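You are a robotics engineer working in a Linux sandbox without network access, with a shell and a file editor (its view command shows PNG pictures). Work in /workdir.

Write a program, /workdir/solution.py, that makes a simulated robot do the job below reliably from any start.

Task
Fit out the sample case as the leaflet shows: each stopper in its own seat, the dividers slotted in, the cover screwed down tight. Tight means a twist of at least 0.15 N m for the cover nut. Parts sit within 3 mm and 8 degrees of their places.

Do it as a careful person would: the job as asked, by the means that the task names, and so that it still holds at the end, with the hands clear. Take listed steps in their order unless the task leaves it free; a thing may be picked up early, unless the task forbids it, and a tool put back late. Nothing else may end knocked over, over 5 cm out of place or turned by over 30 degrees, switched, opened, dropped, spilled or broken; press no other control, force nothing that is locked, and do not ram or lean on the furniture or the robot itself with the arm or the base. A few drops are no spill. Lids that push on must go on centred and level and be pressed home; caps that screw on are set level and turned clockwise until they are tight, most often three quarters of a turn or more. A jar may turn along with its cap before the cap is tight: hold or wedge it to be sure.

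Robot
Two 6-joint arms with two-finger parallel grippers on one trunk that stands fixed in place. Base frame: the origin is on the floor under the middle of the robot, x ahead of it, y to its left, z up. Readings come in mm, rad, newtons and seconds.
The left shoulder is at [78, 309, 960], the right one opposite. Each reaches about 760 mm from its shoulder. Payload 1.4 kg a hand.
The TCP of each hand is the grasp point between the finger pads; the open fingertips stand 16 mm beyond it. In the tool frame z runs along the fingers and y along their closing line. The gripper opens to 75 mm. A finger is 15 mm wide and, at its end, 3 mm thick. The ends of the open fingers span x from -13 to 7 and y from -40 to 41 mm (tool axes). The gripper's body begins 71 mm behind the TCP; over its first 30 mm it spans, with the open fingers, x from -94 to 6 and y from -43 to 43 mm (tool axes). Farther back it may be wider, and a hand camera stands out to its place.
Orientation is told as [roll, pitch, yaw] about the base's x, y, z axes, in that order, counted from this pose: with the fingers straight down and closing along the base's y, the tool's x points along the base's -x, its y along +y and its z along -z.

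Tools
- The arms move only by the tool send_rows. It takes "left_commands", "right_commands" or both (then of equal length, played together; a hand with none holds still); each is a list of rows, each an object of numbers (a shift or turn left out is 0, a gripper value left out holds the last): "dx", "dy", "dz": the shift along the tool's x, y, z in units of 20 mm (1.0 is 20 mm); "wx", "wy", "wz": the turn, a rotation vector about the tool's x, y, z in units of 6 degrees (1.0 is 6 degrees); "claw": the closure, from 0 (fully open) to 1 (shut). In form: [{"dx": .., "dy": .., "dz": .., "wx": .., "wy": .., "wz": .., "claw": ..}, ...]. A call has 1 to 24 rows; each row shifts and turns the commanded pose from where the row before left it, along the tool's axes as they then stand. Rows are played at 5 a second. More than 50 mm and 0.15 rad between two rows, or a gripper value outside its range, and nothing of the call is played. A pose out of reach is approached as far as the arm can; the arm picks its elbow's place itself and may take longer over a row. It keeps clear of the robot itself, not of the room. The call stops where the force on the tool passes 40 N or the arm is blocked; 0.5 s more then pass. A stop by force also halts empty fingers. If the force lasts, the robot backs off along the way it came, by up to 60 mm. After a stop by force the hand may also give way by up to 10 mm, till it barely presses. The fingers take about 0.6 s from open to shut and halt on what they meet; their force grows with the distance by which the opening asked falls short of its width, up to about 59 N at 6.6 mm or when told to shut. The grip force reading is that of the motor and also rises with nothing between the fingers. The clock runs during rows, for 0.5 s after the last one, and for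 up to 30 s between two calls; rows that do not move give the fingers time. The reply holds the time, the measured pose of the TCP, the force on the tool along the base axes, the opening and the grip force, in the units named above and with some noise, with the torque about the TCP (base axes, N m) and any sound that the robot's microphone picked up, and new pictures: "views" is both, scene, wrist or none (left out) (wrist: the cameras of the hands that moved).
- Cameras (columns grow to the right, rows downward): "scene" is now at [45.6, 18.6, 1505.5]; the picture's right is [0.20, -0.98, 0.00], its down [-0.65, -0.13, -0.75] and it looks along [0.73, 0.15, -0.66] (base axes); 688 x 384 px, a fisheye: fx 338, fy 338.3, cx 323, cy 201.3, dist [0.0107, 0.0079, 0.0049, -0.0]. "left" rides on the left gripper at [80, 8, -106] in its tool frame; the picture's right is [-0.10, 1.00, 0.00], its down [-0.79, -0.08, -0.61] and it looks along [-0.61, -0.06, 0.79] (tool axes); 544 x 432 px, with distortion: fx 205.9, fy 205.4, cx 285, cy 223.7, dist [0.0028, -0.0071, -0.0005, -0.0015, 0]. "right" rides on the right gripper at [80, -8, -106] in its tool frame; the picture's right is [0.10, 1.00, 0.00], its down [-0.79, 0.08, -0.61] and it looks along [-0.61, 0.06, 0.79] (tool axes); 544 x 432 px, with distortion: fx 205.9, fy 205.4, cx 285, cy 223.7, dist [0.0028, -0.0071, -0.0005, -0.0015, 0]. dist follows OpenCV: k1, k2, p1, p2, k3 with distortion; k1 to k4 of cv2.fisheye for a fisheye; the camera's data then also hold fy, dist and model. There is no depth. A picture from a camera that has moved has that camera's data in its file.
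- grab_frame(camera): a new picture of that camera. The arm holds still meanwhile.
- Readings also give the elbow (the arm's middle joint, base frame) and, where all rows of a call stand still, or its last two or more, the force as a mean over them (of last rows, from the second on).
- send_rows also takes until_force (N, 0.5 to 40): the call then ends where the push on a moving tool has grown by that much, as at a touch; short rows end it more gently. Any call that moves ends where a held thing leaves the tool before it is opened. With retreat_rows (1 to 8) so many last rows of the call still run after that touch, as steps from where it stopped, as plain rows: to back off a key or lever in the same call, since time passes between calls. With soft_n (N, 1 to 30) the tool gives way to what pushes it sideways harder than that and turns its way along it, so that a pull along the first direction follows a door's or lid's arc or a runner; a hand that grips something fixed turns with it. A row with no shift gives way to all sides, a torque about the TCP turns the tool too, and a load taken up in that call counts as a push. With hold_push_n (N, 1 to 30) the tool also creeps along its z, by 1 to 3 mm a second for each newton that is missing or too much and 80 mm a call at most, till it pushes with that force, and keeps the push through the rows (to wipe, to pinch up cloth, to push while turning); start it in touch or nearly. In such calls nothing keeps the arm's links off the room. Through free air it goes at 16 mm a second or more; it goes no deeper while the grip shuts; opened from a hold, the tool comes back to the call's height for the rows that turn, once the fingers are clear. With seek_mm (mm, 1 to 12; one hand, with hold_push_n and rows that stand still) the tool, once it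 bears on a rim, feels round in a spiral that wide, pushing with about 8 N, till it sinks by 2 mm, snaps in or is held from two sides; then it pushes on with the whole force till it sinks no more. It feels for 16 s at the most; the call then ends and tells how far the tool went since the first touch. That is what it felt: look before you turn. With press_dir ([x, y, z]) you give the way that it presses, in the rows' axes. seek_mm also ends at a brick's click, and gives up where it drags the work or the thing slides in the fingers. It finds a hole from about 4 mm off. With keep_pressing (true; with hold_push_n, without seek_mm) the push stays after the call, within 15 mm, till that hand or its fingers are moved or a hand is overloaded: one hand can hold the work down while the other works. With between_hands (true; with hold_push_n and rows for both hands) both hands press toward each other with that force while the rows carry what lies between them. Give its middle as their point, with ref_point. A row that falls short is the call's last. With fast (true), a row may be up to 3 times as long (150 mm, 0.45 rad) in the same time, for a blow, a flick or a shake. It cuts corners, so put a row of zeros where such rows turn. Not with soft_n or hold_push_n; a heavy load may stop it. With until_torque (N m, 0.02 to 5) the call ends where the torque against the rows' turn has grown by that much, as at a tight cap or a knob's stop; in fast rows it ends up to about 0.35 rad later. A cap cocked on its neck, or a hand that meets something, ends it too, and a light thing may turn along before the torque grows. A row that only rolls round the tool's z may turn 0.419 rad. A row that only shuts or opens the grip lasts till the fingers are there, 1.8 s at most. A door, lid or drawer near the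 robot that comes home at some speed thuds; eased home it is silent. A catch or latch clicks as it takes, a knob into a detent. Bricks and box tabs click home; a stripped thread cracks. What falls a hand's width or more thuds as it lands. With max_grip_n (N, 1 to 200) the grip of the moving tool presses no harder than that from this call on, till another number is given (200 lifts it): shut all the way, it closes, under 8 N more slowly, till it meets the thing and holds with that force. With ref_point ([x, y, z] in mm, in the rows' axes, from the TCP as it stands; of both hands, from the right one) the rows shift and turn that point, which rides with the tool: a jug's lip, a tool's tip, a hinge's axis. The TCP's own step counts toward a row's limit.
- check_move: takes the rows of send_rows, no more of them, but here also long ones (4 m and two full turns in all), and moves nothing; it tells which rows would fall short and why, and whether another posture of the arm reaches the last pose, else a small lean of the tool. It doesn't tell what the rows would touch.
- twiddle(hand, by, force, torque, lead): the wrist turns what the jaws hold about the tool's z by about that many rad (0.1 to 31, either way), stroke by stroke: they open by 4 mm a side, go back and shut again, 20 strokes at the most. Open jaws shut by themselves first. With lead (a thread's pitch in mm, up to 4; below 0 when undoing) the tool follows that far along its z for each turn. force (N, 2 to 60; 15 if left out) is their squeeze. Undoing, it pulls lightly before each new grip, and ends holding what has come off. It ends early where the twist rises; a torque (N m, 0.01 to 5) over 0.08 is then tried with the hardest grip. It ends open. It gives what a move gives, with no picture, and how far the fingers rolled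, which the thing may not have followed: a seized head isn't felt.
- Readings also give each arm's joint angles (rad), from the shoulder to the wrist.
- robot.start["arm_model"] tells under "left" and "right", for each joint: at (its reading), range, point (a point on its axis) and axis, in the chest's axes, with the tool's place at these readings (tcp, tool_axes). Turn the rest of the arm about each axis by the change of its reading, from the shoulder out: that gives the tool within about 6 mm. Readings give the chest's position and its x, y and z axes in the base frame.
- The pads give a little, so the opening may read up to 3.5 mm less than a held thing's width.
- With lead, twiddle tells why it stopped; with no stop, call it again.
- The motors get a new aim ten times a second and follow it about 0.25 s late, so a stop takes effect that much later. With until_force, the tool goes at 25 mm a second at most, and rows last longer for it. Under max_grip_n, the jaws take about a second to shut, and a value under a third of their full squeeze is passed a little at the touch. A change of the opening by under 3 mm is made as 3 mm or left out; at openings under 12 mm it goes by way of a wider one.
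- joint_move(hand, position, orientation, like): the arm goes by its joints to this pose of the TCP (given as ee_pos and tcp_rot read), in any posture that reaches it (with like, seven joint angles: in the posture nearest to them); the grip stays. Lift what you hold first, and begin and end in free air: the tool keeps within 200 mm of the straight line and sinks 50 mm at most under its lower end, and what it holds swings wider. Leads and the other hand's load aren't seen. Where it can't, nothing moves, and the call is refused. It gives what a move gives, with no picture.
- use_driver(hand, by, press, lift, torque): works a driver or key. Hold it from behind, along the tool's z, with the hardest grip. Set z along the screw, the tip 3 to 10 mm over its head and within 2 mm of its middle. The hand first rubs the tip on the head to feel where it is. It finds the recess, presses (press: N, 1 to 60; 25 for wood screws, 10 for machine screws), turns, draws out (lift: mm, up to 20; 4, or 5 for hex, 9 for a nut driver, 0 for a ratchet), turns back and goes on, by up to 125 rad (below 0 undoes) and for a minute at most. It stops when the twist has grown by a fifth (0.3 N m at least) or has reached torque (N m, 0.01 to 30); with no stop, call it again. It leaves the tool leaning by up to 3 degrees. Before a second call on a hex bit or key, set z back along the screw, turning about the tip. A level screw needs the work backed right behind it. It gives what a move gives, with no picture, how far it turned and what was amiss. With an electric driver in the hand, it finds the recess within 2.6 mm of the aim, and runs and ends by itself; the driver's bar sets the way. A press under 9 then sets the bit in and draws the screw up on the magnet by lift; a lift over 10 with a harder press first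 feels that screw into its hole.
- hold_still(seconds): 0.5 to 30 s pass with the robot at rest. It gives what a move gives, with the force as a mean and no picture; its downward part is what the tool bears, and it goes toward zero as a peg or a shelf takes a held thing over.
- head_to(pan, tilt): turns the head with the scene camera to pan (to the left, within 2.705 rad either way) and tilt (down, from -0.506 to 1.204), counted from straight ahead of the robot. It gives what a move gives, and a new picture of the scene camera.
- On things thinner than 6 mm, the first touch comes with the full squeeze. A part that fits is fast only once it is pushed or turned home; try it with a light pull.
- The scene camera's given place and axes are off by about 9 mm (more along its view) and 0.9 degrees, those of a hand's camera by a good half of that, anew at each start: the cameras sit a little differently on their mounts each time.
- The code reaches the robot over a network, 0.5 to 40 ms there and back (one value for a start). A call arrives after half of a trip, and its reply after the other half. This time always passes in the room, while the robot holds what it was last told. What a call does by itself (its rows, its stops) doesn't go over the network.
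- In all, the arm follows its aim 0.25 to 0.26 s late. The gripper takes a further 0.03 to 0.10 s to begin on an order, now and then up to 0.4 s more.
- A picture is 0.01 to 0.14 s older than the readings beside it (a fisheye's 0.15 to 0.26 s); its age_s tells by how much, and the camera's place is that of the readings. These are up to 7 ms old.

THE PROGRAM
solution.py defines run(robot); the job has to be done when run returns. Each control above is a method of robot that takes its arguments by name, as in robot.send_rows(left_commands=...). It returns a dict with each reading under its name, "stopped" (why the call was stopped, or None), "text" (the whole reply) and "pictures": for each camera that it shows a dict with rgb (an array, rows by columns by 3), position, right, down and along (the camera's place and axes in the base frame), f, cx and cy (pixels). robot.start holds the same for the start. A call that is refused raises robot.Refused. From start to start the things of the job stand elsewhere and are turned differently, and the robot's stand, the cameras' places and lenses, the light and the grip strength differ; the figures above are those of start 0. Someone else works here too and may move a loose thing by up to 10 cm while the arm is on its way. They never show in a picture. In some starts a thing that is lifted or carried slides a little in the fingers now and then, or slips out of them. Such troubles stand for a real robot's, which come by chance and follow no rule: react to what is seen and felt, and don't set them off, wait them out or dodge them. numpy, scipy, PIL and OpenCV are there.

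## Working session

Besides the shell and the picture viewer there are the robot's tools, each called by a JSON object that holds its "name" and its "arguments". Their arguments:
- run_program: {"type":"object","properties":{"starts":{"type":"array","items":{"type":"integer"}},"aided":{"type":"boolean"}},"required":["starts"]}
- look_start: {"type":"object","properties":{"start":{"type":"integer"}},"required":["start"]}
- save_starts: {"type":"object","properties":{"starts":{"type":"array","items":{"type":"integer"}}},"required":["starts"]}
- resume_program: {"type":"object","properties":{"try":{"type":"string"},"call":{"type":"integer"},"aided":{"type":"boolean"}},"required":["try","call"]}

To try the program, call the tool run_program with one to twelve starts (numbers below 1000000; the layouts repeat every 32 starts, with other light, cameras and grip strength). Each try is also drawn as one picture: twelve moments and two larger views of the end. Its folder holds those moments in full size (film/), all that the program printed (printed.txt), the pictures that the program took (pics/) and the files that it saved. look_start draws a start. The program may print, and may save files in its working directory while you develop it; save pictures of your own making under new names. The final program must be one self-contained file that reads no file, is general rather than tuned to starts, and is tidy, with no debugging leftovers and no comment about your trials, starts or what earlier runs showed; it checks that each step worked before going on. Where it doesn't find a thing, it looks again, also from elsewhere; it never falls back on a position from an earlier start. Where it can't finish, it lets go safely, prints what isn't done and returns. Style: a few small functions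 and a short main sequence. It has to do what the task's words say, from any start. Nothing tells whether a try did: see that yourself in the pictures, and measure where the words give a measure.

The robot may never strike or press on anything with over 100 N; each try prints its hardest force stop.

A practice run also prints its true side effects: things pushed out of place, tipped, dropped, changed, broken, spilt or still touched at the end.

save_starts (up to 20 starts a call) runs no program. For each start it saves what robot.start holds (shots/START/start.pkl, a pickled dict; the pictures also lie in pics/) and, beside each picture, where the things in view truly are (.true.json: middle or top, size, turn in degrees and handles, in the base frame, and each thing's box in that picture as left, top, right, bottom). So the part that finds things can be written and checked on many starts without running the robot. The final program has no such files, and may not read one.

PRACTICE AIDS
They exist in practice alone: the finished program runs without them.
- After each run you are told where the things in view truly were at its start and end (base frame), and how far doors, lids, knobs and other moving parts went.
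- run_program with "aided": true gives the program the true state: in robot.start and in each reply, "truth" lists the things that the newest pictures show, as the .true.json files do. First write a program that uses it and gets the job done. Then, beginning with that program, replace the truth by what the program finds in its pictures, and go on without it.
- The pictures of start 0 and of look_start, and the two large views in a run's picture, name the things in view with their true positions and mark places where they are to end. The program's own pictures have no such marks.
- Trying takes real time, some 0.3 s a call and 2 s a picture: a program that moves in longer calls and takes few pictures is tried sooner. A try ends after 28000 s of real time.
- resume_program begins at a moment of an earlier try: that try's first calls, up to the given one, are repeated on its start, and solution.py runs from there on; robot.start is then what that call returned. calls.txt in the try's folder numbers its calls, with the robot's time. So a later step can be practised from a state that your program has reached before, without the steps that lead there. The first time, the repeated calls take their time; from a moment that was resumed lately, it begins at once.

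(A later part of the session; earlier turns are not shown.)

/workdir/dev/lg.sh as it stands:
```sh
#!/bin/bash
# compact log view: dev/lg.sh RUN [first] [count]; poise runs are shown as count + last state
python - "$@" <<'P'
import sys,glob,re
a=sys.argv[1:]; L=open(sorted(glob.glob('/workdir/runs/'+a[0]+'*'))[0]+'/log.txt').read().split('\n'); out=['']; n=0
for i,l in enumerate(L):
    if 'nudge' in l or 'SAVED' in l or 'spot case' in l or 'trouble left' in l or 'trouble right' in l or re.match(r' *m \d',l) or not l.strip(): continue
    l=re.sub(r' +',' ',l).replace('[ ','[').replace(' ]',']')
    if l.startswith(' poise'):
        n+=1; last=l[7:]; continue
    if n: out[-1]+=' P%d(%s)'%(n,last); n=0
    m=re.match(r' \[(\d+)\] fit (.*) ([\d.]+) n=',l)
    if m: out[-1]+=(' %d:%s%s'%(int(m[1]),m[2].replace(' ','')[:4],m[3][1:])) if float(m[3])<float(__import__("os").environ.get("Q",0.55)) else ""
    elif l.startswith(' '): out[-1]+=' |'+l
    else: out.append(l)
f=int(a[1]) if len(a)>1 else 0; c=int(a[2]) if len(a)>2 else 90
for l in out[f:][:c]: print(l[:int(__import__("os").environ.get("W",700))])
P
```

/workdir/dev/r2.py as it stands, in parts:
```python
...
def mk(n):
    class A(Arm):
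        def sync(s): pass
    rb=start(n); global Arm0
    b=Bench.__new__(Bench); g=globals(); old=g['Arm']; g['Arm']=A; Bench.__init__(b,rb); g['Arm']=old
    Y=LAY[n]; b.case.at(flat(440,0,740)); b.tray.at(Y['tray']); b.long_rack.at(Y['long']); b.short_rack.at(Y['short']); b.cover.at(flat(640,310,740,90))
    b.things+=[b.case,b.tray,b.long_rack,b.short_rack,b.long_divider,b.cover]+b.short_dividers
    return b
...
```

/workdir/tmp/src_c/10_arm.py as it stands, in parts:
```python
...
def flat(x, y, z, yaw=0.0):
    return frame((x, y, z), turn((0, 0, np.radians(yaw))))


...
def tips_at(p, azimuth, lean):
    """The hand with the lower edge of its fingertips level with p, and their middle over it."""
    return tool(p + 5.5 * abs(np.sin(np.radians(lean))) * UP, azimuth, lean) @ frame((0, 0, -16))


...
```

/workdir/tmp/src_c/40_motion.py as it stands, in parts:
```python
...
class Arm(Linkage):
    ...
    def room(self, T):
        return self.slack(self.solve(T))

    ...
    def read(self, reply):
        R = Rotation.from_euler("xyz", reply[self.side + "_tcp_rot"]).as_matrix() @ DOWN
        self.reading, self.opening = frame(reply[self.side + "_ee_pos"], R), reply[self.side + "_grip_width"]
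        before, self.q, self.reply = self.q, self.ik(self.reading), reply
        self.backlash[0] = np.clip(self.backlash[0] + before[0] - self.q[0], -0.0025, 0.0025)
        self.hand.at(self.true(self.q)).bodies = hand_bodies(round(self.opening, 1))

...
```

```bash
cd /workdir && sed -n 401,780p src/60_steps.py; cat dev/hooks.py dev/full.py
```

```text
    """How to draw the long divider within reach with one pad behind its top edge: cost, grip, opening and shift."""
    away, pose = face(arm, plate), upright(plate)
    needed = next((yaw for yaw in range(50) if square_grip(arm, plate, swing(plate, -away * yaw) @ plate.base.pose) is not None), 50)
    shift = put(swing(plate, -away * min(needed + 3, 20)) @ pose, (0, -130, 0)) - put(pose, (0, -130, 0))
    wedge = lambda slant, lean, _: np.degrees(np.arctan(np.tan(np.radians(lean)) * np.sin(np.radians(slant))))
    others = [t for t in bench.things if t is not plate]
    for (slant, lean, roll), opening in product(sorted(product(range(15, 80, 5), range(36, 61, 3), range(15, 76, 15)),
                                                       key=lambda way: max(wedge(*way), 30) + 0.1 * way[2]), (30, 42)):
        grip = tool((5 * away, -130, 37), 90 - away * slant, lean, away * roll) \
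            @ frame((-5.5, away * opening / 2, 12 / np.cos(np.radians(lean)) - 16))
        if arm.room(pose @ grip) > 0.06:
            points = put(pose @ grip, hand_points(opening))
            if min(t.gap(np.vstack([points, points + shift])) for t in others) > 7 \
                    and plate.gap(points) > 0 and plate.gap(points + 6 * away * pose[:3, 0]) > 1:
                return wedge(slant, lean, roll) + 2 * needed, grip, opening, shift - 5 * away * pose[:3, 0]
    return np.inf, None, 0, None


def draw_long_rack(bench, arm):
    """Draws one end of the long divider toward the robot, until a hand can take it."""
    plate, rack = bench.long_divider, bench.long_rack
    for _ in range(6):
        away = face(arm, plate)
        arm.jaws(75)
        arm.travel(arm.over(put(plate.pose, (-60 * away, -60, 85)), 25))
        bench.observe(arm, plate, 6)
        rack.home = rack.pose if rack.home is None else rack.home
        log(" rack", plate.base.place, plate.base.yaw, plate.local[:3, 3], np.degrees(angle(plate.local)))  # DEV
        if square_grip(arm, plate, rack.pose) is not None:
            return
        cost, grip, opening, shift = plan_hook(bench, arm, plate)
        if grip is None:
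            break
        log("hook", arm.side, cost, grip[:3, 2], opening, shift)  # DEV
        astride(bench, arm, plate, grip, opening)
        arm.glide(moved(arm.pose, shift), step=3, push=0.5)
        rack.at(swing(plate, -away * np.degrees((norm(shift) - 5) / 170)) @ rack.pose)
        arm.glide(arm.lifted(arm.pose, 35), step=6)
    raise Trouble("the long divider stays out of reach")


def turn_back(bench, rack):
    """Pushes on a clip of an empty rack until the rack is turned about as it was."""
    arm = min(bench.arms, key=lambda arm: norm(put(rack.pose, rack.clips) - arm.base, axis=1).min())
    bench.other(arm).rest()
    tips = lambda clip, way, mm: arm.over(put(rack.pose, clip + mm * way + 11 * UP), 30, 70, ahead=16)
    for _ in range(5):
        off = heading((inv(rack.pose) @ rack.home)[:3, 0])
        log(" off home", off, rack.place - rack.home[:3, 3])  # DEV
        lever = lambda clip, way: np.sign(off) * np.cross(clip, way)[2]
        if abs(off) < 20:
            return
        pushes = [push for push in product(rack.clips, np.vstack([np.eye(3)[:2], -np.eye(3)[:2]])) if lever(*push) > 40]
        clip, way = min(pushes, key=lambda push: norm(put(rack.pose, push[0]) - arm.base) + push[0] @ push[1])
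        behind = (rack.corners[:, :2] ** 2).sum(1).max() / lever(clip, way)
        goal = lambda yaw: tips(clip, way, np.radians(yaw) * (behind + lever(clip, way)) - 13)
        yaw = next((yaw for yaw in np.arange(min(abs(off) - 11, 15), 3, -1) if arm.room(goal(yaw)) > 0.03), 0)
        if not yaw:
            break
        arm.jaws(10)
        arm.travel(arm.lifted(tips(clip, way, -28), 25))
        bench.observe(arm, rack, 3)
        arm.poise(tips(clip, way, -28), TIPS, 3, 15, tilt=4)
        arm.lower(tips(clip, way, -28), TIPS)
        back, pivot = arm.lifted(tips(clip, way, -24), 45), frame(np.sign(off) * behind * np.cross(UP, way))
        arm.glide(goal(yaw), step=4)
        rack.at(rack.pose @ pivot @ flat(0, 0, 0, np.sign(off) * yaw) @ inv(pivot))
        arm.glide(back)
        bench.observe(arm, rack, 6)
    if abs(off) > 28:
        raise Trouble(f"the {rack.name} stays turned")


def drag_rack(bench, arm, plate, goal):
    """Slides the short rack toward a pose, by one of its dividers. The jaws first turn it square to them."""
    rack, away = plate.base, face(arm, plate)
    forks = [(square_grip(arm, plate, goal), 0)] + [(tips_at((0, -plate.hold, 25), 90 - away * s, 46), s) for s in range(0, 60, 2)]
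    grip, slant = next((G, slant) for G, slant in forks if arm.room(upright(plate) @ G) > 0.08 or slant == 58)
    log("fork", slant, rack.place, rack.yaw)  # DEV
    astride(bench, arm, plate, moved(grip, (6 * away * np.sin(np.radians(slant)), 0, 0)),
            20 * np.tan(np.radians(slant)) + 18 / np.cos(np.radians(slant)))
    pivot = frame(put(plate.pose, (0, -plate.hold, 0)))
    arm.jaws(0, 30)
    rack.at(pivot @ flat(0, 0, 0, -away * slant) @ inv(pivot) @ rack.pose)
    bench.observe(arm, plate, 5)
    log(" turned", rack.place, rack.yaw, arm.opening, np.degrees(angle(plate.local)))  # DEV
    hold = inv(rack.pose) @ arm.pose
    way = [rack.pose] + list(takewhile(lambda T: arm.room(T @ hold) > 0.05, (between(rack.pose, goal, k / 20) for k in range(1, 21))))
    arm.glide(way[-1] @ hold, step=5)
    rack.at(way[-1])
    arm.relax()
    arm.jaws(20)
    arm.glide(arm.lifted(arm.pose, 30))
    bench.observe(arm, plate, 4)
    log(" dragged", len(way), rack.place, rack.yaw, goal[:3, 3], heading(goal[:3, 0]))  # DEV


def handy_place(bench, arm, rack, plates):
    """The pose nearest to the rack's home, clear of the other things, in which its dividers are within reach."""
    away, others = face(arm, plates[0]), [t for t in bench.things[1:] if not t.rides(rack)]
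    outline = grid((0, 0), (72, 72), 8, 4).reshape(-1, 3)
    moves = [m for m in product(range(0, 84, 3), range(-30, 1, 10), range(-30, 31, 10)) if np.hypot(*m[1:]) < 33]
    for yaw, x, y in sorted(moves, key=lambda m: max(m[0], 12) + 0.12 * len(plates) * np.hypot(*m[1:])):
        pose = moved(rack.home @ flat(0, 0, 0, -away * yaw), (x, y, 0))
        if all(square_grip(arm, p, moved(pose, (3 * len(plates) - 3, 0, 0))) is not None for p in plates[::-1]) \
                and min(t.gap(put(pose, outline)) for t in others) > 2:
            return pose
    raise Trouble("there is no room to turn the short rack")


def slot_in(bench, arm, plate, seat, helper):
    """Sets the divider's toe into its slot, pushes it to the slot's back and sweeps the heel into the other slot."""
    toe, heel = ends = np.array([[0, plate.half, 0], [0, -plate.half, 0]])
    depth = WALL - FLOOR
    pose = lambda sunk, ahead, tip: seat @ tipped(toe, depth - sunk, ahead, tip)
    sunk = lambda: depth - heights(plate, ends)
    ahead = lambda: put(inv(bench.case.pose @ seat), plate.place)[1]
    state = lambda tag: log(" " + tag, *(put(inv(bench.case.pose @ seat) @ plate.pose, ends) - ends - depth * UP).round(1))  # DEV

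    def sweep(goal, pivot, done, push=0.0):
        for aside in (0, 4, -4, 7, -7, 0):
            if done():
                return True
            carry(bench, arm, plate, goal @ tipped(pivot, 0, 0, 0, aside), step=2.5, push=push)
            state("s")  # DEV
        return done()

    def seen_sunk():
        bench.observe(arm, bench.case)
        bench.observe_across(helper, plate)
        state("SEEN"); log(" ", bench.case.place[:2].round(1))  # DEV
        return sunk().min()

    for _ in range(8):
        log("try", arm.reply["t"])  # DEV
        carry(bench, arm, plate, pose(-9, -1.5, 10))
        arm.lower(*aim(bench, arm, plate, pose(0.5, -1.5, 10), ends, 1.0, helper=helper), 4.5)
        state("low")  # DEV
        if sweep(pose(6, -4, 10), heel, lambda: sunk()[0] > 3) \
                and (log(" A") or sweep(pose(5, 3, 10), heel, lambda: ahead() > -0.7)) \
                and (log(" B") or sweep(pose(8, 3, 6), toe, lambda: sunk()[1] > 3.5, 1.2)) and seen_sunk() > 2.5:
            carry(bench, arm, plate, pose(14, 0, 0), pose(depth + 2, 0, 0), step=4)
            if seen_sunk() > depth - 4:
                return
    raise Trouble(f"the {plate.name} doesn't go into its slots")


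def level(bench, arm, plate):
    """Presses the lower edge of a divider that has tipped in the fingers on the table, or on the empty tray."""
    ground = bench.case.pose @ flat(128, 0, 0, 90 - 90 * arm.sign) if plate is bench.long_divider \
        else flat(*bench.tray.place + BOARD * UP, -90)
    plate.local = inv(plate.grip)
    arm.travel(ground @ frame((0, 40, 120)) @ plate.grip, HIGH_UP)
    arm.glide(ground @ frame((0, 0, 4)) @ plate.grip, step=6)
    arm.press(6, put(plate.pose, (0, -plate.hold, 0)))
    plate.at(flat(*plate.place[:2], ground[2, 3], plate.yaw))
    arm.glide(moved(arm.pose, 30 * UP))
    log(" levelled", bench.observe_held(arm, plate))  # DEV


def put_divider(bench, arm, plate, seat):
    helper = bench.other(arm)
    if not bench.holder(plate):
        plate.grip = square_grip(arm, plate, plate.base.pose, 0.15)
        if plate.grip is None:
            raise Trouble(f"the {plate.name} is out of reach")
        log(plate.name, arm.side, plate.grip[:3, 2], arm.reply["t"])  # DEV
        take(bench, arm, plate, upright(plate) @ plate.grip, 200)
        arm.glide(arm.lifted(arm.pose, 20), step=4)
    away = -np.sign(put(inv(bench.case.pose @ seat), helper.base)[0])
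    arm.travel(arm.raised(bench.case.pose @ seat @ inv(plate.local), HIGH_UP), HIGH_UP)
    if not bench.observe_held(arm, plate):
        level(bench, arm, plate)
    helper.jaws(75)
    helper.travel(bench.case.pose @ seat @ tool(((0.85 * plate.half - 240) * away, plate.half / 2 - 40, 92), 90 - 78 * away, 28))
    bring(bench, arm, plate, moved(seat, 60 * UP))
    slot_in(bench, arm, plate, seat, helper)
    let_go(arm, plate, bench.case, 8)
    plate.local = seat
    arm.glide(moved(arm.pose, 25 * UP), step=5)


def put_long_divider(bench, plate):
    arm = bench.holder(plate)
    if not arm:
        arm = min(bench.arms, key=lambda arm: plan_hook(bench, arm, plate)[0])
        bench.other(arm).rest()
        draw_long_rack(bench, arm)
    put_divider(bench, arm, plate, flat(0, 0, FLOOR, 90 - 90 * arm.sign))


def put_short_divider(bench, plate):
    """The farthest one is taken first, and the rack is slid back by the last one."""
    arm, rack = bench.right, bench.short_rack
    bench.left.rest()
    if not bench.holder(plate):
        plates = [p for p in bench.short_dividers if p.base is rack]
        for each in plates:
            face(arm, each)
        rack.home = rack.pose if rack.home is None else rack.home
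        for homeward in (len(plates) == 1, False, False):
            if homeward or square_grip(arm, plate, plate.base.pose, 0.15) is None:
                drag_rack(bench, arm, plates[0], handy_place(bench, arm, rack, plates))
    put_divider(bench, arm, plate, flat(0, SLOTS[::-1][bench.short_dividers.index(plate)], FLOOR, -90))


# ---------------------------------------------------------------- the cover and its nuts

def put_cover(bench, cover):
    """The cover hides the case from the hand that holds it, so the case is sighted beforehand."""
    arm, case = bench.left, bench.case
    bench.right.rest()
    grips = [tips_at((0, 0, 7), -90, lean) for lean in range(10, 46, 3)]
    grip = max(grips, key=lambda G: min(arm.room(moved(T @ G, 40 * UP)) for T in (cover.pose, case.pose @ cover.seat)))
    arm.jaws(40)
    arm.travel(moved(case.pose @ cover.seat @ grip, 20 * UP))
    bench.observe(arm, case, 3)
    bench.observe(arm, case, 1)
    drift = arm.drift
    log("cover", grip[:3, 2], arm.reply["t"])  # DEV
    take(bench, arm, cover, cover.pose @ grip, 45, 24)
    arm.travel(moved(case.pose @ cover.seat @ inv(cover.local), 45 * UP))
    arm.drift = drift
    enter(bench, arm, cover, cover.seat, [(x, y, 0) for x, y in STUDS], STUD_TOP - WALL, 1.2, look=False)
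    arm.glide(bench.working_place @ inv(case.pose) @ arm.pose, step=4, push=2)
    case.at(upright(cover) @ inv(cover.seat) @ frame((TABLE + WALL - cover.place[2]) * UP))
    let_go(arm, cover, case)
    cover.bodies, cover.local = make_cover("haze").bodies, cover.seat
    arm.travel(arm.over(case.place + [-60, 60, 110], 15))
    view = arm.view()
    bench.align(view, arm, {case: case.doubt(3)}, [case, *bench.studs], good=FAIR)
    bench.align(view, arm, {cover: spread((1, 1, 3), 0.5)}, sway=STEADY, good=FAIR)
    log(" cover on", cover.match, cover.local[:3, 3], case.place, case.yaw)  # DEV
    if norm((cover.local - cover.seat)[:3, 3]) > 6:
        raise Trouble("the cover doesn't lie on the case")
    cover.local = cover.seat


def azimuth(arm, nut):
    """How far the upright hand is turned, counted from the line between the shoulder and the nut."""
    return (heading(-arm.pose[:3, 0]) - heading(nut.place - arm.base) + 180) % 360 - 180


def set_nut_on(bench, arm, nut, stud):
    take_small(bench, nut, nut_grip, 15, 17)
    yaw = heading(stud.place - arm.base) - heading(-arm.pose[:3, 0]) + nut.yaw - bench.case.yaw
    seat = flat(*stud.local[:2, 3], STUD_TOP - 4, yaw)
    bring(bench, arm, nut, moved(seat, 30 * UP))
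    enter(bench, arm, nut, seat, [(0, 0, 0)], 4, 0.7)
    nut.on(stud, flat(0, 0, STUD_TOP - WALL - 4.5))


def twist_nut(arm, nut, degrees, step, torque):
    """Turns the gripped nut clockwise. Tells whether it went all the way without that much torque."""
    grip, turns = inv(nut.pose) @ arm.pose, np.linspace(0, -degrees, int(degrees / step) + 2)[1:]
    start, free = azimuth(arm, nut), False
    with suppress(Trouble):
        arm.follow(np.array([arm.solve(nut.pose @ flat(0, 0, 0, yaw) @ grip) for yaw in turns]), push=2, until_torque=torque)
        free = True
    nut.local[2, 3] = max(nut.local[2, 3] - PITCH * (start - azimuth(arm, nut)) / 360, SHEET)
    log(" t%.0f:%.2f" % (start - azimuth(arm, nut), arm.reply[arm.side + "_moment"][2]), "" if free else "stop")  # DEV
    return free


def grip_nut(bench, arm, nut, side, force):
    """Opens, swings back over the nut, and grips it anew."""
    hand = lambda side, height: tips_at(nut.place + height * UP, heading(nut.place - arm.base) + side, 0)
    arm.relax()
    arm.jaws(48)
    if norm(arm.pose[:3, 3] - nut.place) > 50:
        arm.travel(hand(0, 25))
    sides = np.linspace(azimuth(arm, nut), side, int(abs(side - azimuth(arm, nut)) / 7.9) + 2)
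    arm.follow(np.array([arm.solve(hand(s, 12)) for s in sides] + [arm.solve(hand(side, height)) for height in (8, 4)]))
    if not bench.align(arm.view(), arm, {bench.case: on_table(2, 0)}, [nut], STEADY):
        raise Trouble("the nut isn't on its stud")
    arm.poise(hand(side, 3.5), TIPS, 2.2, tilt=2)
    arm.jaws(0, force)
    arm.relax()
    if abs(arm.opening - nut.width + 1) > 3:
        raise Trouble("the fingers didn't get the nut")


def tighten(bench, arm, nut, friction):
    """Turns a snug nut on by small steps. Tells whether the twist has risen well above what is asked for."""
    grip_nut(bench, arm, nut, 50, 200)
    for degrees in (13, 3, 3, 3, 3, 3, 4, 4, 4, 4):
        if not twist_nut(arm, nut, degrees, 2, 0.3) or arm.reply[arm.side + "_moment"][2] - friction > TIGHT + 0.09:
            return True
    return arm.reply[arm.side + "_moment"][2] - friction > TIGHT + 0.03


def screw_nut(bench, nut):
    """Runs a nut down its stud with a light grip, stroke by stroke, and tightens it with a hard one."""
    arm, stud = bench.arms[bench.nuts.index(nut) // 2], bench.studs[bench.nuts.index(nut)]
    bench.other(arm).rest()
    log("nut", arm.side, arm.reply["t"])  # DEV
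    if nut.base is stud:
        grip_nut(bench, arm, nut, 102, 15)
    else:
        set_nut_on(bench, arm, nut, stud)
    frictions = [0.06]
    for _ in range(20):
        if twist_nut(arm, nut, azimuth(arm, nut) + 102, 7.9, 0.06):
            frictions.append(arm.reply[arm.side + "_moment"][2])
        elif tighten(bench, arm, nut, np.median(frictions)):
            let_go(arm, nut, stud, 22)
            nut.local[2, 3] = SHEET
            return arm.glide(moved(arm.pose, 30 * UP))
        grip_nut(bench, arm, nut, 102, 15)
    raise Trouble("the nut doesn't get tight")


# ---------------------------------------------------------------- the job

def free_hands(bench, for_good=False):
    """Notes what has fallen out of the fingers, and sets down what they hold. A divider is kept for another try."""
    for arm in bench.arms:
        arm.read(bench.robot.hold_still(seconds=0.5))
        thing = bench.held(arm)
        if thing and arm.opening < thing.width / 2:
            print(f"The {thing.name} has fallen out of the fingers.")
            thing.on(None).at(flat(*thing.place[:2], TABLE, thing.yaw))
        if not bench.held(arm):
            arm.jaws(arm.opening + 12)
        elif thing not in bench.dividers or for_good:
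            place = spare_place(bench, arm, thing)
            arm.rest(440)
            bench.observe_held(arm, thing)
            set_down(bench, arm, thing, place)


def insist(bench, step, *things):
    """Does a step; after trouble it finds the things anew and starts the step again. Tells whether it got done."""
    for attempt in range(8):
        try:
            if attempt:
                free_hands(bench)
                if step is not Bench.survey:
                    bench.look_again(bench.case, *{t.base for t in things} & {bench.tray, bench.long_rack, bench.short_rack}, *things)
            step(bench, *things)
            return True
        except (Trouble, bench.robot.Refused) as why:
            print(f"Trouble: {why}.")
            log("TROUBLE", why, max(arm.reply["t"] for arm in bench.arms)); trouble(bench)  # DEV
    return False


def leave_safely(bench):
    with suppress(Trouble, bench.robot.Refused):
        free_hands(bench, for_good=True)
        for arm in bench.arms:
            arm.rest()


def plan(bench):
    """The steps, each with its name and what it handles."""
    return [("the things found", Bench.survey),
            *(("a nut set aside", park_nut, nut) for nut in bench.nuts),
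            ("the case drawn near", draw_case),
            *((f"the {stopper.name} seated", put_stopper, stopper) for stopper in bench.stoppers),
            *((f"the {stopper.name} checked", put_stopper, stopper) for stopper in bench.stoppers),
            ("the long divider slotted in", put_long_divider, bench.long_divider),
            ("the long rack turned back", turn_back, bench.long_rack),
            *(("a short divider slotted in", put_short_divider, plate) for plate in bench.short_dividers[::-1]),
            ("the short rack turned back", turn_back, bench.short_rack),
            ("the cover laid on", put_cover, bench.cover),
            *(("a nut screwed tight", screw_nut, nut) for nut in bench.nuts),
            ("the case pushed back", return_case)]


def run(robot):
    bench = Bench(robot)
    undone = plan(bench)
    for name, step, *things in plan(bench):
        if insist(bench, step, *things):
            undone.remove((name, step, *things))
        elif step not in (turn_back, screw_nut):
            break
    leave_safely(bench)
    print("Not done: " + "; ".join(name for name, *_ in undone) if undone else "The case is fitted out and its cover is screwed down.")


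# ---- dev only
import pickle, time, os, re
_T0 = time.time()
np.set_printoptions(suppress=True, precision=2, linewidth=200)
_LOG = open("log.txt", "w"); _N = [0]; SAVE = [True]
def log(*a):
    print(*[("%.2f" % x if isinstance(x, (float, np.floating)) else x) for x in a], file=_LOG, flush=True)
def show(view, things, wanted, match):
    _N[0] += 1
    log("  [%03d] fit" % _N[0], ",".join(t.name[:10] for t in wanted[:1]), "%.2f" % match, "n=%d" % sum(t.seen for t in wanted))
    if SAVE[0]:
        k = 2
        im = cv2.resize((255 * (view.rgb[:, :, ::-1] / 255) ** 0.8).astype(np.uint8), None, fx=k, fy=k, interpolation=cv2.INTER_CUBIC)
        try:
            for u in view.pixels(view.outlines(things, wanted, 4.0)[0]):
                cv2.circle(im, tuple(np.int32((u + .5) * k * 16 - 8)), 14, (255, 255, 0), -1, cv2.LINE_AA, 4)
        except Exception as e: pass
        cv2.imwrite("f%03d.jpg" % _N[0], im if view.parts[0].data["model"] == "fisheye" else im[::-1, ::-1], [1, 88])
def snap(b, arm, wanted): show(arm.view(), b.things + [arm.hand], wanted, 0)
def truth(robot, name, camera="scene"):
    t = robot.grab_frame(camera=camera).get("truth") or []
    return [(np.round(x["centre"], 1), x["yaw"]) for x in t if name in x["name"]]
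def extra(r): return [l for l in r['text'].split('\n') if not l.startswith(('left_', 'right_', 'chest', 'head', 't:'))]
TRUTH = {}
class Counted:
    def __init__(self, robot, n=0): self.r, self.n, self.start, self.Refused, self.t = robot, n, robot.start, robot.Refused, 0
    def __getattr__(self, k):
        def f(**a):
            self.n += 1
            r = getattr(self.r, k)(**a)
            self.t = r.get("t", self.t)
            if r.get("truth"): TRUTH["last"] = r["truth"]
            for l in r["text"].split("\n"):
                if re.search("sound|thud|click|crack|left the|leaves", l, re.I): log("  HEARD", self.t, l[:150])
            return r
        return f
def trouble(b):
    r = b.robot.grab_frame(camera="scene")
    _N[0] += 1; cv2.imwrite("f%03d.jpg" % _N[0], r["pictures"]["scene"]["rgb"][:, :, ::-1]); log("  [%03d] trouble scene" % _N[0])
    for a in b.arms:
        r = b.robot.grab_frame(camera=a.side)
        _N[0] += 1; cv2.imwrite("f%03d.jpg" % _N[0], r["pictures"][a.side]["rgb"][::-1, ::-1, ::-1]); log("  [%03d] trouble" % _N[0], a.side, a.opening)
    try: save(b, "tr%03d" % _N[0])
    except Exception as e: log("no save", e)
_run, _insist = run, insist
def insist(b, step, *things):
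    log("STEP", step.__name__, *[t.name for t in things], b.robot.t, "call", b.robot.n, "real", int(time.time() - _T0))
    ok = _insist(b, step, *things)
    T = TRUTH.get("last", []); c = [x for x in T if x["name"] == "sample case"]
    for t in things:
        if c and t.rides(b.case) and t in b.stoppers + b.short_dividers + [b.long_divider]:
            C = flat(*c[0]["centre"][:2], TABLE, c[0]["yaw"] + 90)
            for x in T:
                p = put(inv(C), x["centre"])
                if x["name"] == t.name and norm(p[:2] - t.local[:2, 3]) < 20: log(" TRUE", p.round(1), "tilt", x["tilt"])
    return ok
def save(b, name):
    for a in b.arms: a.reply = {k: v for k, v in a.reply.items() if k != 'pictures'}
    class P(pickle.Pickler):
        def persistent_id(s, o):
            if o is b.robot: return 'robot'
            if isinstance(o, type) and globals().get(o.__name__) is o and o.__name__ in ('Body', 'Thing', 'Arm', 'Bench', 'View'): return o.__name__
    b.calls = b.robot.n
    with open(name + '.ck', 'wb') as f: P(f).dump(b)
    log('SAVED', name, 'call', b.calls, 't', max(a.reply['t'] for a in b.arms))
def load(robot, path):
    robot = Counted(robot)
    class U(pickle.Unpickler):
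        def persistent_load(s, k): return robot if k == 'robot' else globals()[k]
    b = U(open('/workdir/runs/' + path + '.ck', 'rb')).load(); robot.n = b.calls
    return b
def run(robot):
    import traceback
    try: main(robot)
    except Exception: log('CRASH', traceback.format_exc()[-900:]); print('CRASH')
def renew(b):
    """new models into an old checkpoint"""
    b.case.bodies = make_case(make_stoppers()).bodies
    if not hasattr(b, 'studs'):
        b.studs = [make_stud().on(b.case, flat(x, y, WALL)) for x, y in STUDS]; b.things += b.studs
    for t, n in zip([b.table, b.tray] + b.stoppers + b.nuts + b.short_dividers + [b.long_divider], [make_table(), make_tray()] + make_stoppers() + [make_nut()] * 4 + [make_short_divider()] * 4 + [make_long_divider()]):
        t.bodies = n.bodies
        t.__dict__.update({k: v for k, v in n.__dict__.items() if k not in ("base", "local")})
    for t in b.things + [a.hand for a in b.arms]: t.play = IN_CLIPS if t.base in (b.long_rack, b.short_rack) else None
    b.long_rack.clips = make_rack("", (18, 70), 60, (0,)).clips; b.short_rack.clips = make_rack("", (72, 55), 45, RACK_PLACES).clips
    b.cover.bodies = make_cover('haze' if b.cover.base is b.case else 'glass').bodies
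    return b
DUMP = [40]
def dump(b, view, arm, loose, wanted, sway):
    if not SAVE[0] or DUMP[0] <= 0: return
    DUMP[0] -= 1
    T = b.in_view(arm); ix = lambda t: -1 if t is None else T.index(t) if t in T else -2
    pickle.dump(dict(pic=[v.data for v in view.parts], cam=[v.pose for v in view.parts], things=[(t.name, ix(t.base), t.local, t.pose) for t in T], w=arm and arm.opening,
                     loose={ix(t): s for t, s in loose.items()}, wanted=[ix(t) for t in wanted], sway=sway), open('d%03d.pkl' % _N[0], 'wb'))
def spy(b, thing):
    t = b.robot.grab_frame(camera="scene").get("truth") or []
    t = [x for x in t if x["name"] == thing.name]
    if t:
        x = min(t, key=lambda x: norm(np.array(x["centre"]) - thing.place)); log(" true", np.array(x["centre"]), x["yaw"])
def main(robot):
    robot = Counted(robot)
    _run(robot)
    log("END", robot.t, "real", int(time.time() - _T0))
```

```bash
cd /workdir && grep -h "^STEP\|^END" runs/043_start51/log.txt | awk '{print $2,$(NF-4),$NF}' | tr '\n' ';' | cut -c1-1500; echo; cat dev/r3.py; cat dev/lay.py | head -30
```

```text
survey 1.50 1;park_nut 117.40 96;park_nut 151.90 121;park_nut 181.20 144;park_nut 215.10 179;draw_case 246.40 206;put_stopper 267.30 221;put_stopper 311.30 259;put_stopper 350.00 293;put_stopper 387.80 325;put_stopper 419.40 353;put_stopper 457.00 387;put_stopper 502.00 431;put_stopper 546.70 474;put_stopper 584.70 510;put_stopper 622.90 549;put_stopper 662.20 588;put_stopper 666.10 591;put_stopper 668.90 594;put_stopper 671.50 596;put_stopper 674.30 598;put_stopper 677.00 600;put_stopper 680.90 603;put_stopper 683.60 605;put_stopper 686.30 607;put_stopper 688.90 610;put_long_divider 691.60 612;turn_back 1010.50 955;put_short_divider 1028.20 970;put_short_divider 1139.80 1156;put_short_divider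 1277.90 1473;put_short_divider 1402.60 1662;turn_back 1565.00 1870;put_cover 1571.10 1874;screw_nut 1719.90 2111;screw_nut 2062.10 2771;screw_nut 2369.20 3357;screw_nut 2783.80 4191;return_case 3333.90 5044;3358.00 END 3358.00 real 5088 5088;

exec(open('/workdir/dev/r2.py').read().split('for n in range(32)')[0])
for n in range(32):
    b=mk(n); t=time.time(); a=b.right; P=b.short_dividers; [face(a,p) for p in P]; home=b.short_rack.home=b.short_rack.pose; b.things.remove(b.long_divider)
    try:
        H=handy_place(b,a,b.short_rack,P); d=inv(home)@H; b.short_rack.at(H)
        E=handy_place(b,a,b.short_rack,P[:1]); e=inv(home)@E
        G=tips_at((0,-40,25),90,46)
        print(n,'turn %.0f %s  last %.0f %s room %.2f'%(heading(d[:,0]),(H-home)[:2,3].round(),heading(e[:,0]),(E-home)[:2,3].round(),a.room(E@P[0].local@G)),'%.1f'%(time.time()-t))
    except Trouble as e: print(n,e)
exec(open('/workdir/dev/dv.py').read())
import json
class Rb: pass
def start(n):
    rb=Rb(); rb.start=pickle.load(open(f'/workdir/shots/{n}/start.pkl','rb')); return rb
def layout(n):
    tr={}
    for f in glob.glob(f'/workdir/shots/{n}/**/*.true.json',recursive=True):
        d=json.load(open(f)); d=d if isinstance(d,list) else d.get('things',d)
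        for t in d: tr.setdefault(t['name'],{})[tuple(t['centre'])]=t
    one=lambda k:list(tr[k].values())[0]
    P=lambda k:flat(*one(k)['centre'][:2],740,one(k)['yaw']+90)
    c=(np.array(one('plastic-top stopper')['centre'])+one('short wine cork')['centre'])/2
    sd=np.array(sorted(tr['short divider']))
    yaw=one('short divider')['yaw']+90; r=sd[0]+54*np.array([np.cos(np.radians(yaw)),np.sin(np.radians(yaw)),0])
    return dict(case=P('sample case'),long=P('long divider'),tray=flat(c[0],c[1],740,one('jar bung')['yaw']+90),short=flat(r[0],r[1],740,yaw),n=len(sd))
LAY=[layout(n) for n in range(32)]
if __name__=='__main__':
    for n,L in enumerate(LAY): print(n,' '.join('%s(%4.0f,%4.0f,%3.0f)'%(k,*L[k][:2,3],heading(L[k][:,0])) for k in ('case','long','tray','short')),L['n'])
```

```bash
cd /workdir && for s in 39 58 51 59; do echo "== $s"; grep -h "fork\|turned\|dragged\|off home\|TROUBLE\|^short divider" runs/043_start$s/log.txt | cut -c1-130 | head -24; done
```

```text
== 39
TROUBLE the fingers don't get down to the long divider 727.50
 off home 22.46 [-16.13   7.6    0.  ]
 off home 7.79 [ 9.69 -3.    0.  ]
fork 30 [ 763.11 -299.33  740.  ] 19.76
 turned [ 767.08 -269.81  740.  ] 49.42 3.10 [  0.95  -0.   180.  ]
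 dragged 21 [ 750.49 -297.98  740.  ] 76.11 [ 743.11 -309.33  740.  ] 76.76
fork 0 [ 750.49 -297.98  740.  ] 76.11
 turned [ 749.3  -297.86  740.  ] 76.00 3.10 [ -1.31   0.   180.  ]
 dragged 21 [ 749.72 -298.67  740.  ] 75.32 [ 733.11 -299.33  740.  ] 73.76
fork 0 [ 749.72 -298.67  740.  ] 75.32
TROUBLE the short divider isn't where it was 892.30
fork 0 [ 749.81 -294.56  740.  ] 76.37
 turned [ 749.14 -297.8   740.  ] 75.49 3.10 [  0.51  -0.   180.  ]
 dragged 21 [ 749.18 -299.92  740.  ] 74.43 [ 733.11 -299.33  740.  ] 73.76
short divider right [-0.04  0.69 -0.72] 922.50
TROUBLE the short divider isn't where it was 927.70
short divider right [-0.04  0.69 -0.72] 938.10
TROUBLE the short divider isn't where it was 945.90
short divider right [-0.04  0.69 -0.72] 958.20
TROUBLE the short divider isn't where it was 966.60
short divider right [-0.04  0.69 -0.72] 978.70
TROUBLE the short divider isn't where it was 986.90
short divider right [-0.04  0.69 -0.72] 999.00
TROUBLE the fingers don't get down to the short divider 1018.60
== 58
 off home 23.28 [-20.48   4.98   0.  ]
 off home 13.38 [-10.46  -1.64   0.  ]
fork 32 [ 720.76 -327.45  740.  ] -6.80
TROUBLE the short divider isn't where it was 827.50
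fork 6 [ 730.9  -355.85  740.  ] -34.21
 turned [ 726.67 -363.27  740.  ] -44.49 3.20 [0.   0.42 0.  ]
 dragged 21 [ 721.24 -337.76  740.  ] -68.13 [ 720.76 -327.45  740.  ] -69.80
short divider right [ 0.04  0.69 -0.72] 864.40
short divider right [ 0.    0.67 -0.74] 924.90
short divider right [ 0.    0.56 -0.83] 989.20
TROUBLE the fingers don't get down to the short divider 1010.00
short divider right [ 0.    0.56 -0.83] 1019.20
fork 0 [ 718.29 -338.72  740.  ] -68.15
 turned [ 717.27 -334.23  740.  ] -67.76 3.20 [ 0.   -1.35  0.  ]
 dragged 20 [ 706.49 -324.57  740.  ] -25.24 [ 690.76 -327.45  740.  ] -21.80
short divider right [ 0.04  0.67 -0.74] 1105.10
TROUBLE the fingers don't get down to the short divider 1124.40
fork 0 [ 706.81 -324.99  740.  ] -26.53
 turned [ 705.12 -324.62  740.  ] -25.50 3.60 [ 0.   -3.88  0.  ]
 dragged 21 [ 700.92 -323.29  740.  ] -21.83 [ 690.76 -327.45  740.  ] -21.80
fork 6 [ 700.92 -323.29  740.  ] -21.83
 turned [ 705.24 -330.46  740.  ] -28.07 2.90 [ 0.   -0.39  0.  ]
 dragged 7 [ 705.51 -330.4   740.  ] -26.54 [ 690.76 -327.45  740.  ] -21.80
short divider right [ 0.05  0.64 -0.76] 1167.70
== 51
TROUBLE the fingers don't get down to the long divider 760.30
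TROUBLE the long divider is being moved 784.30
TROUBLE the fingers don't get down to the long divider 817.50
TROUBLE the fingers don't get down to the long divider 847.60
TROUBLE the fingers don't get down to the long divider 880.00
 off home 32.65 [-24.99   8.44   0.  ]
 off home 18.52 [-14.56  -1.65   0.  ]
fork 18 [ 694.99 -344.15  740.  ] -12.72
 turned [ 709.53 -361.58  740.  ] -29.38 3.20 [ 0.   -1.41  0.  ]
 dragged 21 [ 692.16 -349.22  740.  ] -55.47 [ 684.99 -344.15  740.  ] -57.72
fork 0 [ 692.16 -349.22  740.  ] -55.47
 turned [ 691.41 -350.83  740.  ] -55.50 3.00 [0.  0.8 0. ]
 dragged 21 [ 694.09 -347.34  740.  ] -58.92 [ 694.99 -344.15  740.  ] -60.72
short divider right [ 0.04  0.69 -0.72] 1070.40
short divider right [ 0.    0.64 -0.77] 1139.80
short divider right [ 0.    0.5  -0.87] 1277.90
TROUBLE the fingers don't get down to the short divider 1299.70
short divider right [ 0.    0.5  -0.87] 1308.70
fork 0 [ 690.63 -344.17  740.  ] -59.27
 turned [ 691.24 -343.12  740.  ] -58.42 3.20 [ 0.   -3.19  0.  ]
 dragged 21 [ 702.97 -344.87  740.  ] -25.94 [ 694.99 -344.15  740.  ] -24.72
short divider right [ 0.04  0.69 -0.72] 1430.80
TROUBLE the fingers don't get down to the short divider 1445.80
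fork 0 [ 700.09 -343.9   740.  ] -25.48
== 59
TROUBLE the fingers don't get down to the long divider 795.00
TROUBLE the fingers don't get down to the long divider 826.50
TROUBLE the fingers don't get down to the long divider 858.50
 off home -21.20 [-17.56 -10.27   0.  ]
 off home -13.05 [-9.34 -2.61  0.  ]
fork 36 [ 718.61 -298.05  740.  ] 1.07
 turned [ 746.39 -269.3   740.  ] 37.52 3.10 [  1.18  -0.   180.  ]
 dragged 21 [ 715.16 -288.12  740.  ] 65.18 [ 718.61 -298.05  740.  ] 67.07
short divider right [ 0.    0.69 -0.72] 1018.50
TROUBLE the right arm can't reach [ 708. -228.  795.] 1026.80
short divider right [-0.04  0.69 -0.72] 1036.90
TROUBLE the fingers don't get down to the short divider 1057.60
short divider right [-0.04  0.69 -0.72] 1067.20
TROUBLE the fingers don't get down to the short divider 1083.60
fork 0 [ 719.48 -288.18  740.  ] 64.55
 turned [ 718.02 -293.31  740.  ] 65.43 3.40 [  3.72  -0.   179.96]
 dragged 21 [ 718.81 -292.98  740.  ] 68.44 [ 718.61 -298.05  740.  ] 70.07
short divider right [-0.04  0.69 -0.72] 1113.50
TROUBLE the short divider doesn't go into its slots 1343.10
short divider right [ 0.    0.64 -0.77] 1432.90
TROUBLE the right arm was stopped: stopped in row 6 (right hand): the held thing left the tool; the commanded pose is now the meas
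TROUBLE the short divider isn't to be seen 1482.40
```

```bash
cd /workdir && cat dev/r2.py | head -12; cat dev/dv.py | head -20; cat > tmp/t1.py <<'E'
exec(open('/workdir/dev/r2.py').read().split('for n in range(32)')[0])
b=mk(0); a=b.right
for z,roll in ((770,0),(741,0),(744,90)):
  for lean in (36,40,44,48,52,58):
    print(z,roll,lean,[max(r for r in range(400,800) if a.room(tips_at(np.array([60+r,-300,z]),0,lean)@flat(0,0,0,roll))>m) for m in (0.05,0.15,0.2,0.35)])
E
python tmp/t1.py; python dev/r3.py
```

```text
exec(open('/workdir/dev/dv.py').read()); __name__='x'; exec(open('/workdir/dev/lay.py').read())
def mk(n):
    class A(Arm):
        def sync(s): pass
    rb=start(n); global Arm0
    b=Bench.__new__(Bench); g=globals(); old=g['Arm']; g['Arm']=A; Bench.__init__(b,rb); g['Arm']=old
    Y=LAY[n]; b.case.at(flat(440,0,740)); b.tray.at(Y['tray']); b.long_rack.at(Y['long']); b.short_rack.at(Y['short']); b.cover.at(flat(640,310,740,90))
    b.things+=[b.case,b.tray,b.long_rack,b.short_rack,b.long_divider,b.cover]+b.short_dividers
    return b
for n in range(32):
    b=mk(n); t=time.time(); o=[]
    b.long_rack.at(moved(b.long_rack.pose,(5,0,0)))
import glob,pickle,sys,time
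import numpy as np
np.set_printoptions(suppress=True,precision=2,linewidth=200)
for f in sorted(glob.glob('/workdir/src/*.py')): exec(compile(open(f).read(),f,'exec'))
def draw(view,things,wanted,k=2,box=None,gamma=0.8,flip=True):
    im=cv2.resize((255*(view.rgb[:,:,::-1]/255)**gamma).astype(np.uint8),None,fx=k,fy=k,interpolation=cv2.INTER_CUBIC)
    P=view.outlines(things,wanted,3.0)[0]
    for u in view.pixels(P): cv2.circle(im,tuple(np.int32((u+.5)*k*16-8)),int(14),(255,255,0),-1,cv2.LINE_AA,4)
    if box: im=im[int(box[1]*k):int(box[3]*k),int(box[0]*k):int(box[2]*k)]
    return im[::-1,::-1].copy() if flip else im
def sheet(ims,cols,out='/workdir/tmp/a.png'):
    H=max(i.shape[0] for i in ims);W=max(i.shape[1] for i in ims)
    ims=[cv2.copyMakeBorder(i,0,H-i.shape[0],0,W-i.shape[1],0) for i in ims]
    while len(ims)%cols: ims.append(ims[0]*0)
    cv2.imwrite(out,np.vstack([np.hstack(ims[i:i+cols]) for i in range(0,len(ims),cols)]))
def log(*a): pass
def show(*a): pass
def dump(*a): pass
def catalogue():
    st = make_stoppers()
770 0 36 [644, 640, 638, 628]
770 0 40 [661, 657, 654, 645]
770 0 44 [677, 673, 670, 661]
770 0 48 [692, 688, 686, 676]
770 0 52 [706, 702, 700, 690]
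770 0 58 [725, 721, 719, 709]
741 0 36 [646, 642, 640, 630]
741 0 40 [662, 658, 656, 647]
741 0 44 [678, 674, 671, 662]
741 0 48 [692, 688, 686, 676]
741 0 52 [706, 702, 699, 690]
741 0 58 [724, 720, 717, 708]
744 90 36 [680, 676, 674, 664]
744 90 40 [694, 690, 688, 678]
744 90 44 [707, 703, 700, 691]
744 90 48 [718, 714, 712, 703]
744 90 52 [729, 725, 722, 713]
744 90 58 [741, 737, 735, 725]
0 turn -30 [0. 0.]  last 0 [0. 0.] room 0.34 0.5
1 turn 36 [0. 0.]  last -0 [0. 0.] room 0.02 0.6
2 turn 51 [0. 0.]  last 12 [-10.   0.] room 0.01 0.9
3 turn 24 [0. 0.]  last 0 [0. 0.] room 0.60 0.2
4 turn 42 [0. 0.]  last 6 [0. 0.] room -0.21 0.7
5 turn 33 [0. 0.]  last 0 [0. 0.] room 0.30 0.5
6 turn -45 [0. 0.]  last -6 [0. 0.] room -0.02 0.8
7 turn 51 [-30.   0.]  last 12 [-30.   0.] room -0.01 1.5
8 turn 48 [0. 0.]  last 12 [0. 0.] room 0.08 0.8
9 turn 60 [0. 0.]  last 15 [-20. -10.] room -0.21 1.4
10 turn 42 [0. 0.]  last 6 [0. 0.] room 0.03 0.7
11 turn -27 [-10.   0.]  last -0 [0. 0.] room 0.27 0.5
12 turn -48 [-10.   0.]  last -12 [-10.   0.] room -0.05 1.0
13 turn -42 [-20.   0.]  last -12 [0. 0.] room 0.10 0.9
14 turn 36 [0. 0.]  last 0 [0. 0.] room 0.16 0.6
15 turn -27 [0. 0.]  last 0 [0. 0.] room 0.45 0.3
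16 turn -36 [-10.   0.]  last -3 [0. 0.] room 0.11 0.7
17 turn 36 [0. 0.]  last 0 [0. 0.] room 0.10 0.6
18 turn 42 [-10.   0.]  last 9 [0. 0.] room 0.07 0.8
19 turn -51 [0. 0.]  last -12 [-10.   0.] room -0.21 0.8
20 turn 54 [0. 0.]  last 12 [-20.   0.] room -0.21 0.6
21 turn 45 [0. 0.]  last 12 [0. 0.] room 0.07 0.5
22 turn -42 [0. 0.]  last -6 [0. 0.] room 0.06 0.5
23 turn 39 [0. 0.]  last 0 [0. 0.] room 0.20 0.5
24 turn -57 [0. 0.]  last -12 [-20.  10.] room -0.21 1.0
25 turn 57 [0. 0.]  last 12 [-20. -10.] room -0.21 1.0
26 turn -63 [0. 0.]  last -15 [-30.   0.] room -0.21 1.2
27 turn 60 [-20. -10.]  last 21 [-30.   0.] room -0.21 1.1
28 turn -42 [0. 0.]  last -6 [0. 0.] room -0.21 0.4
29 turn -57 [0. 0.]  last -12 [-30.   0.] room -0.21 0.7
30 turn 39 [0. 0.]  last 6 [0. 0.] room 0.06 0.4
31 turn 51 [0. 0.]  last 12 [-10.   0.] room 0.09 0.6
```

```bash
cd /workdir && awk '/^short divider right.*1113.50/{f=1} f' runs/043_start59/log.txt | grep -v "nudge\|poise\|  m \| fit " | head -75 | tr -s ' ' | tr '\n' ' ' | sed 's/try/\ntry/g' | cut -c1-520; cat dev/lg3.sh
```

```text
short divider right [-0.04 0.69 -0.72] 1113.50  gripped 3.10 [0.41 0.35 0.36] 
try 1143.30  low [ 1.4 -2.9 -3.6] [ 1. -2.5 7.8]  A  s [-0.7 0.5 -2.4] [0. 0.8 7.3]  B  s [ 1.7 4.5 -5.2] [0.8 4.6 0.3]  s [-2. 4.2 -3.3] [1.9 4.3 0.4]  s [-3.4 3.5 -4.7] [-5.9 3.6 1. ]  s [-6.7 3.4 -3.4] [-0.1 3.6 -0.2]  s [-2.4 8.1 -4.9] [-9.4 8.4 1. ]  s [-3. 8.8 -3.7] [-4.5 8.8 -1. ] 
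try 1165.00  low [ 0.4 -1.9 -1.5] [ 0.4 -1.6 6.7]  s [-0.4 -1.7 -0.9] [-0.1 -1.5 7.2]  s [-4.5 -4.4 -6.6] [-0.7 -4. 2.9]  A  s [-3.8 -1. -4.3] [-2. -0.6 6. ]  s [-4.2 -1. -7.4] [ 0.1 -0.5 3.6]  s [-2.7 -0.8 -4.3] [-3.8 -0.3 7.1]  B  s [ -3.2 -1. -11.6] [-2.1 -0.6 -1.1]  s [-3.8 0.1 -8.4] [-1.3 0.3 -0.6]  s [ -2.4 -1.2 -11.2] [-2.8 -0.8 -1.4]  s [ -5.4 -1.4 -10.6] [ 0.4 -1.1 -4.5]  SEEN [ -4.5 -1.4 -11. ] [ 1. -1.1 -5.5]  [437.1 -2.1]  SEEN [ -2.8 -0.7 -34.6] [ -0.1 -0.6 -33.5]  [438.3 -2.8] 
try 1206.50  low [ 1.7 -1.6 -4.3] [ 1.3 -1.1 6.6]  A  s [-2. 3.9 -3.4] [-1.7 4.1 5.8]  B  s [-1.5 7.6 -4.1] [-2.3 7.7 0.4]  s [-2.2 7.7 -4.1] [ 0.3 7.7 -1.5]  s [-2.3 7.8 -5.3] [-6.6 7.9 0. ]  s [-3.8 5.2 -4.3] [ 2.3 5.3 -1.8]  s [-2.7 7.8 -5.1] [-10. 8.1 0.4]  s [-3.4 8. -4.1] [-5.1 8. -1.2] 
try 1235.50  low [-0.2 -0.4 -1.9] [-0.9 0. 9.7]  s [-2.2 3.1 -0.5] [-3.3 3.3 7.5]  s [-4.1 3.9 -0.7] [-2.6 4.1 5.9]  s [3.4 0.2 0.1] [-1. 0.6 9.4]  s [-6.9 4.2 -1.8] [-2.3 4.4 4.5]  s [ 5.4 -1.4 -1.9] [-1.6 -0.8 9. ]  s [ 2.1 3.1 -1.9] [-0.4 3.3 5. ] 
try 1259.70  low [-0.6 -1.9 -2.2] [-0.6 -1.6 8. ]  s [-1.9 0. -0.1] [-2. 0.3 8.1]  s [-4.4 0.6 -1. ] [-2.2 0.8 6.4]  s [ 2.8 -2.5 -1.3] [-1.7 -2.1 8.6]  s [-4.8 1.8 -1.2] [-1.2 2. 5. ]  s [ 5.3 -2.5 -1. ] [-1.9 -2. 8.9]  s [ 2. 0.5 -1.5] [-0.4 0.7 6.2] 
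try 1283.10  low [-0.5 -2.5 -2.8] [-0. -2.2 7.5]  s [-0.6 -1.1 -1. ] [-1.4 -0.8 7.1]  s [-3.6 0.8 -2.1] [-1.3 1. 4.7]  s [ 2.7 -2.6 0. ] [-1.4 -2.3 9.4]  s [-6.1 0. -2.5] [-1.6 0.3 4.5]  s [ 3.9 -3.8 -1.2] [-3. -3.2 9.2]  s [ 0.5 -0.4 -2.4] [-1.5 -0.2 5.4] 
try 1302.90  low [-0. -2.1 -1.8] [ 0.2 -1.8 7.9]  s [-1.5 -0.7 -0.5] [-1.8 -0.5 7.5]  s [-3.4 0.7 -1. ] [-1.4 0.9 5.3]  s [ 3.3 -2.1 -0.9] [-1.4 -1.8 8.2]  s [-5.7 0.9 -2. ] [-0.9 1.1 4.2]  s [ 5.1 -2.9 -0.2] [-2.1 -2.4 9.4]  s [ 1.5 0.1 -2.7] [-0.6 0.3 4.5] 
try 1321.30  low [ 0.9 -1.9 -3.1] [ 0.7 -1.6 5.1] 
#!/bin/bash
# dev/lg3.sh RUN from-pattern [count] [skip]
Q=${Q:-0} W=100000 dev/lg.sh $1 0 100000 | python -c "
import sys,re
T=sys.stdin.read()
T=re.sub(r' \| (hints|again|bare|spot|adjust${X:+|$X})[^|\n]*?(?= \||\n| P\d| \d+:)','',T)
T=re.sub(r'(\d\d\d)\.\d*',r'\1',T); T=re.sub(r'(\d\d\.\d)\d',r'\1',T)
L=T[T.index('$2'):].split('\n')[${4:-0}:][:${3:-30}]
print('\n'.join(l[:${W:-260}] for l in L))
"
```

```bash
cd /workdir && awk '/^short divider right.*1113.50/{f=1} f' runs/043_start59/log.txt | grep " fit \|^try\|SEEN" | head -60 | tr -s ' ' | tr '\n' ' ' | sed 's/try/\ntry/g; s/fit //g; s/short divi/P/g; s/ n=[0-9]*//g' | cut -c1-420; cat dev/m.py
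```

```text
 [433] short rack 0.66  [434] short rack 0.65  [435] short rack 0.49  [436] short rack 0.65  [437] short rack 0.78  [438] short rack 0.59  [439] short rack 0.60  [440] short rack 0.75  [441] short rack 0.61  [442] short rack 0.74  [443] P 0.79  [444] case 0.87 
try 1143.30  [445] P 0.80  [446] case 0.88  [447] case 0.86  [448] P 0.60  [449] P 0.62  [450] P 0.72  [451] P 0.78  [452] case 0.86 
try 1165.00  [453] P 0.75  [454] case 0.87  [455] case 0.85  [456] P 0.68  [457] P 0.70  [458] P 0.73  [459] P 0.65  [460] P 0.78  [461] case 0.89  [462] P 0.75  [463] case 0.87  [464] P 0.74  [465] P 0.68  [466] P 0.88  [467] case 0.86  [468] case 0.83  [469] case 0.82  [470] P 0.76  SEEN [ -4.5 -1.4 -11. ] [ 1. -1.1 -5.5]  [471] case 0.82  [472] case 0.76  [473] P 0.46  [474] P 0.48  SEEN [ -2.8 -0.7 -34.6] [ -0.1 
try 1206.50  [475] P 0.74  [476] P 0.74  [477] P 0.78  [478] case 0.84  [479] case 0.88  [480] P 0.81  [481] P 0.70  [482] P 0.68  [483] P 0.87  [484] case 0.86  [485] P 0.84  [486] case 0.85 
try 1235.50 
import sys,cv2,numpy as np
# m.py run cols scale [x0,y0,x1,y1] n n n...
run,cols,sc=sys.argv[1],int(sys.argv[2]),float(sys.argv[3]); a=sys.argv[4:]; box=None
import glob
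run=sorted(glob.glob('/workdir/runs/'+run+'*'))[0]
if ',' in a[0]: box=[int(x) for x in a[0].split(',')]; a=a[1:]
ims=[]
for n in a:
    im=cv2.imread(f'{run}/f{int(n):03d}.jpg')
    if box: im=im[box[1]:box[3],box[0]:box[2]]
    im=cv2.resize(im,None,fx=sc,fy=sc,interpolation=cv2.INTER_AREA if sc<1 else cv2.INTER_CUBIC); cv2.putText(im,n,(3,14),0,0.5,(0,255,255),1); ims.append(im)
H=max(i.shape[0] for i in ims);W=max(i.shape[1] for i in ims)
ims=[cv2.copyMakeBorder(i,0,H-i.shape[0],0,W-i.shape[1],0) for i in ims]
while len(ims)%cols: ims.append(ims[0]*0)
cv2.imwrite('/workdir/tmp/a.png',np.vstack([np.hstack(ims[i:i+cols]) for i in range(0,len(ims),cols)]))
```

```bash
cd /workdir && python dev/m.py 043_start59 2 1.1 250,200,850,650 485 486 482 470
```

```text
(no output)
```

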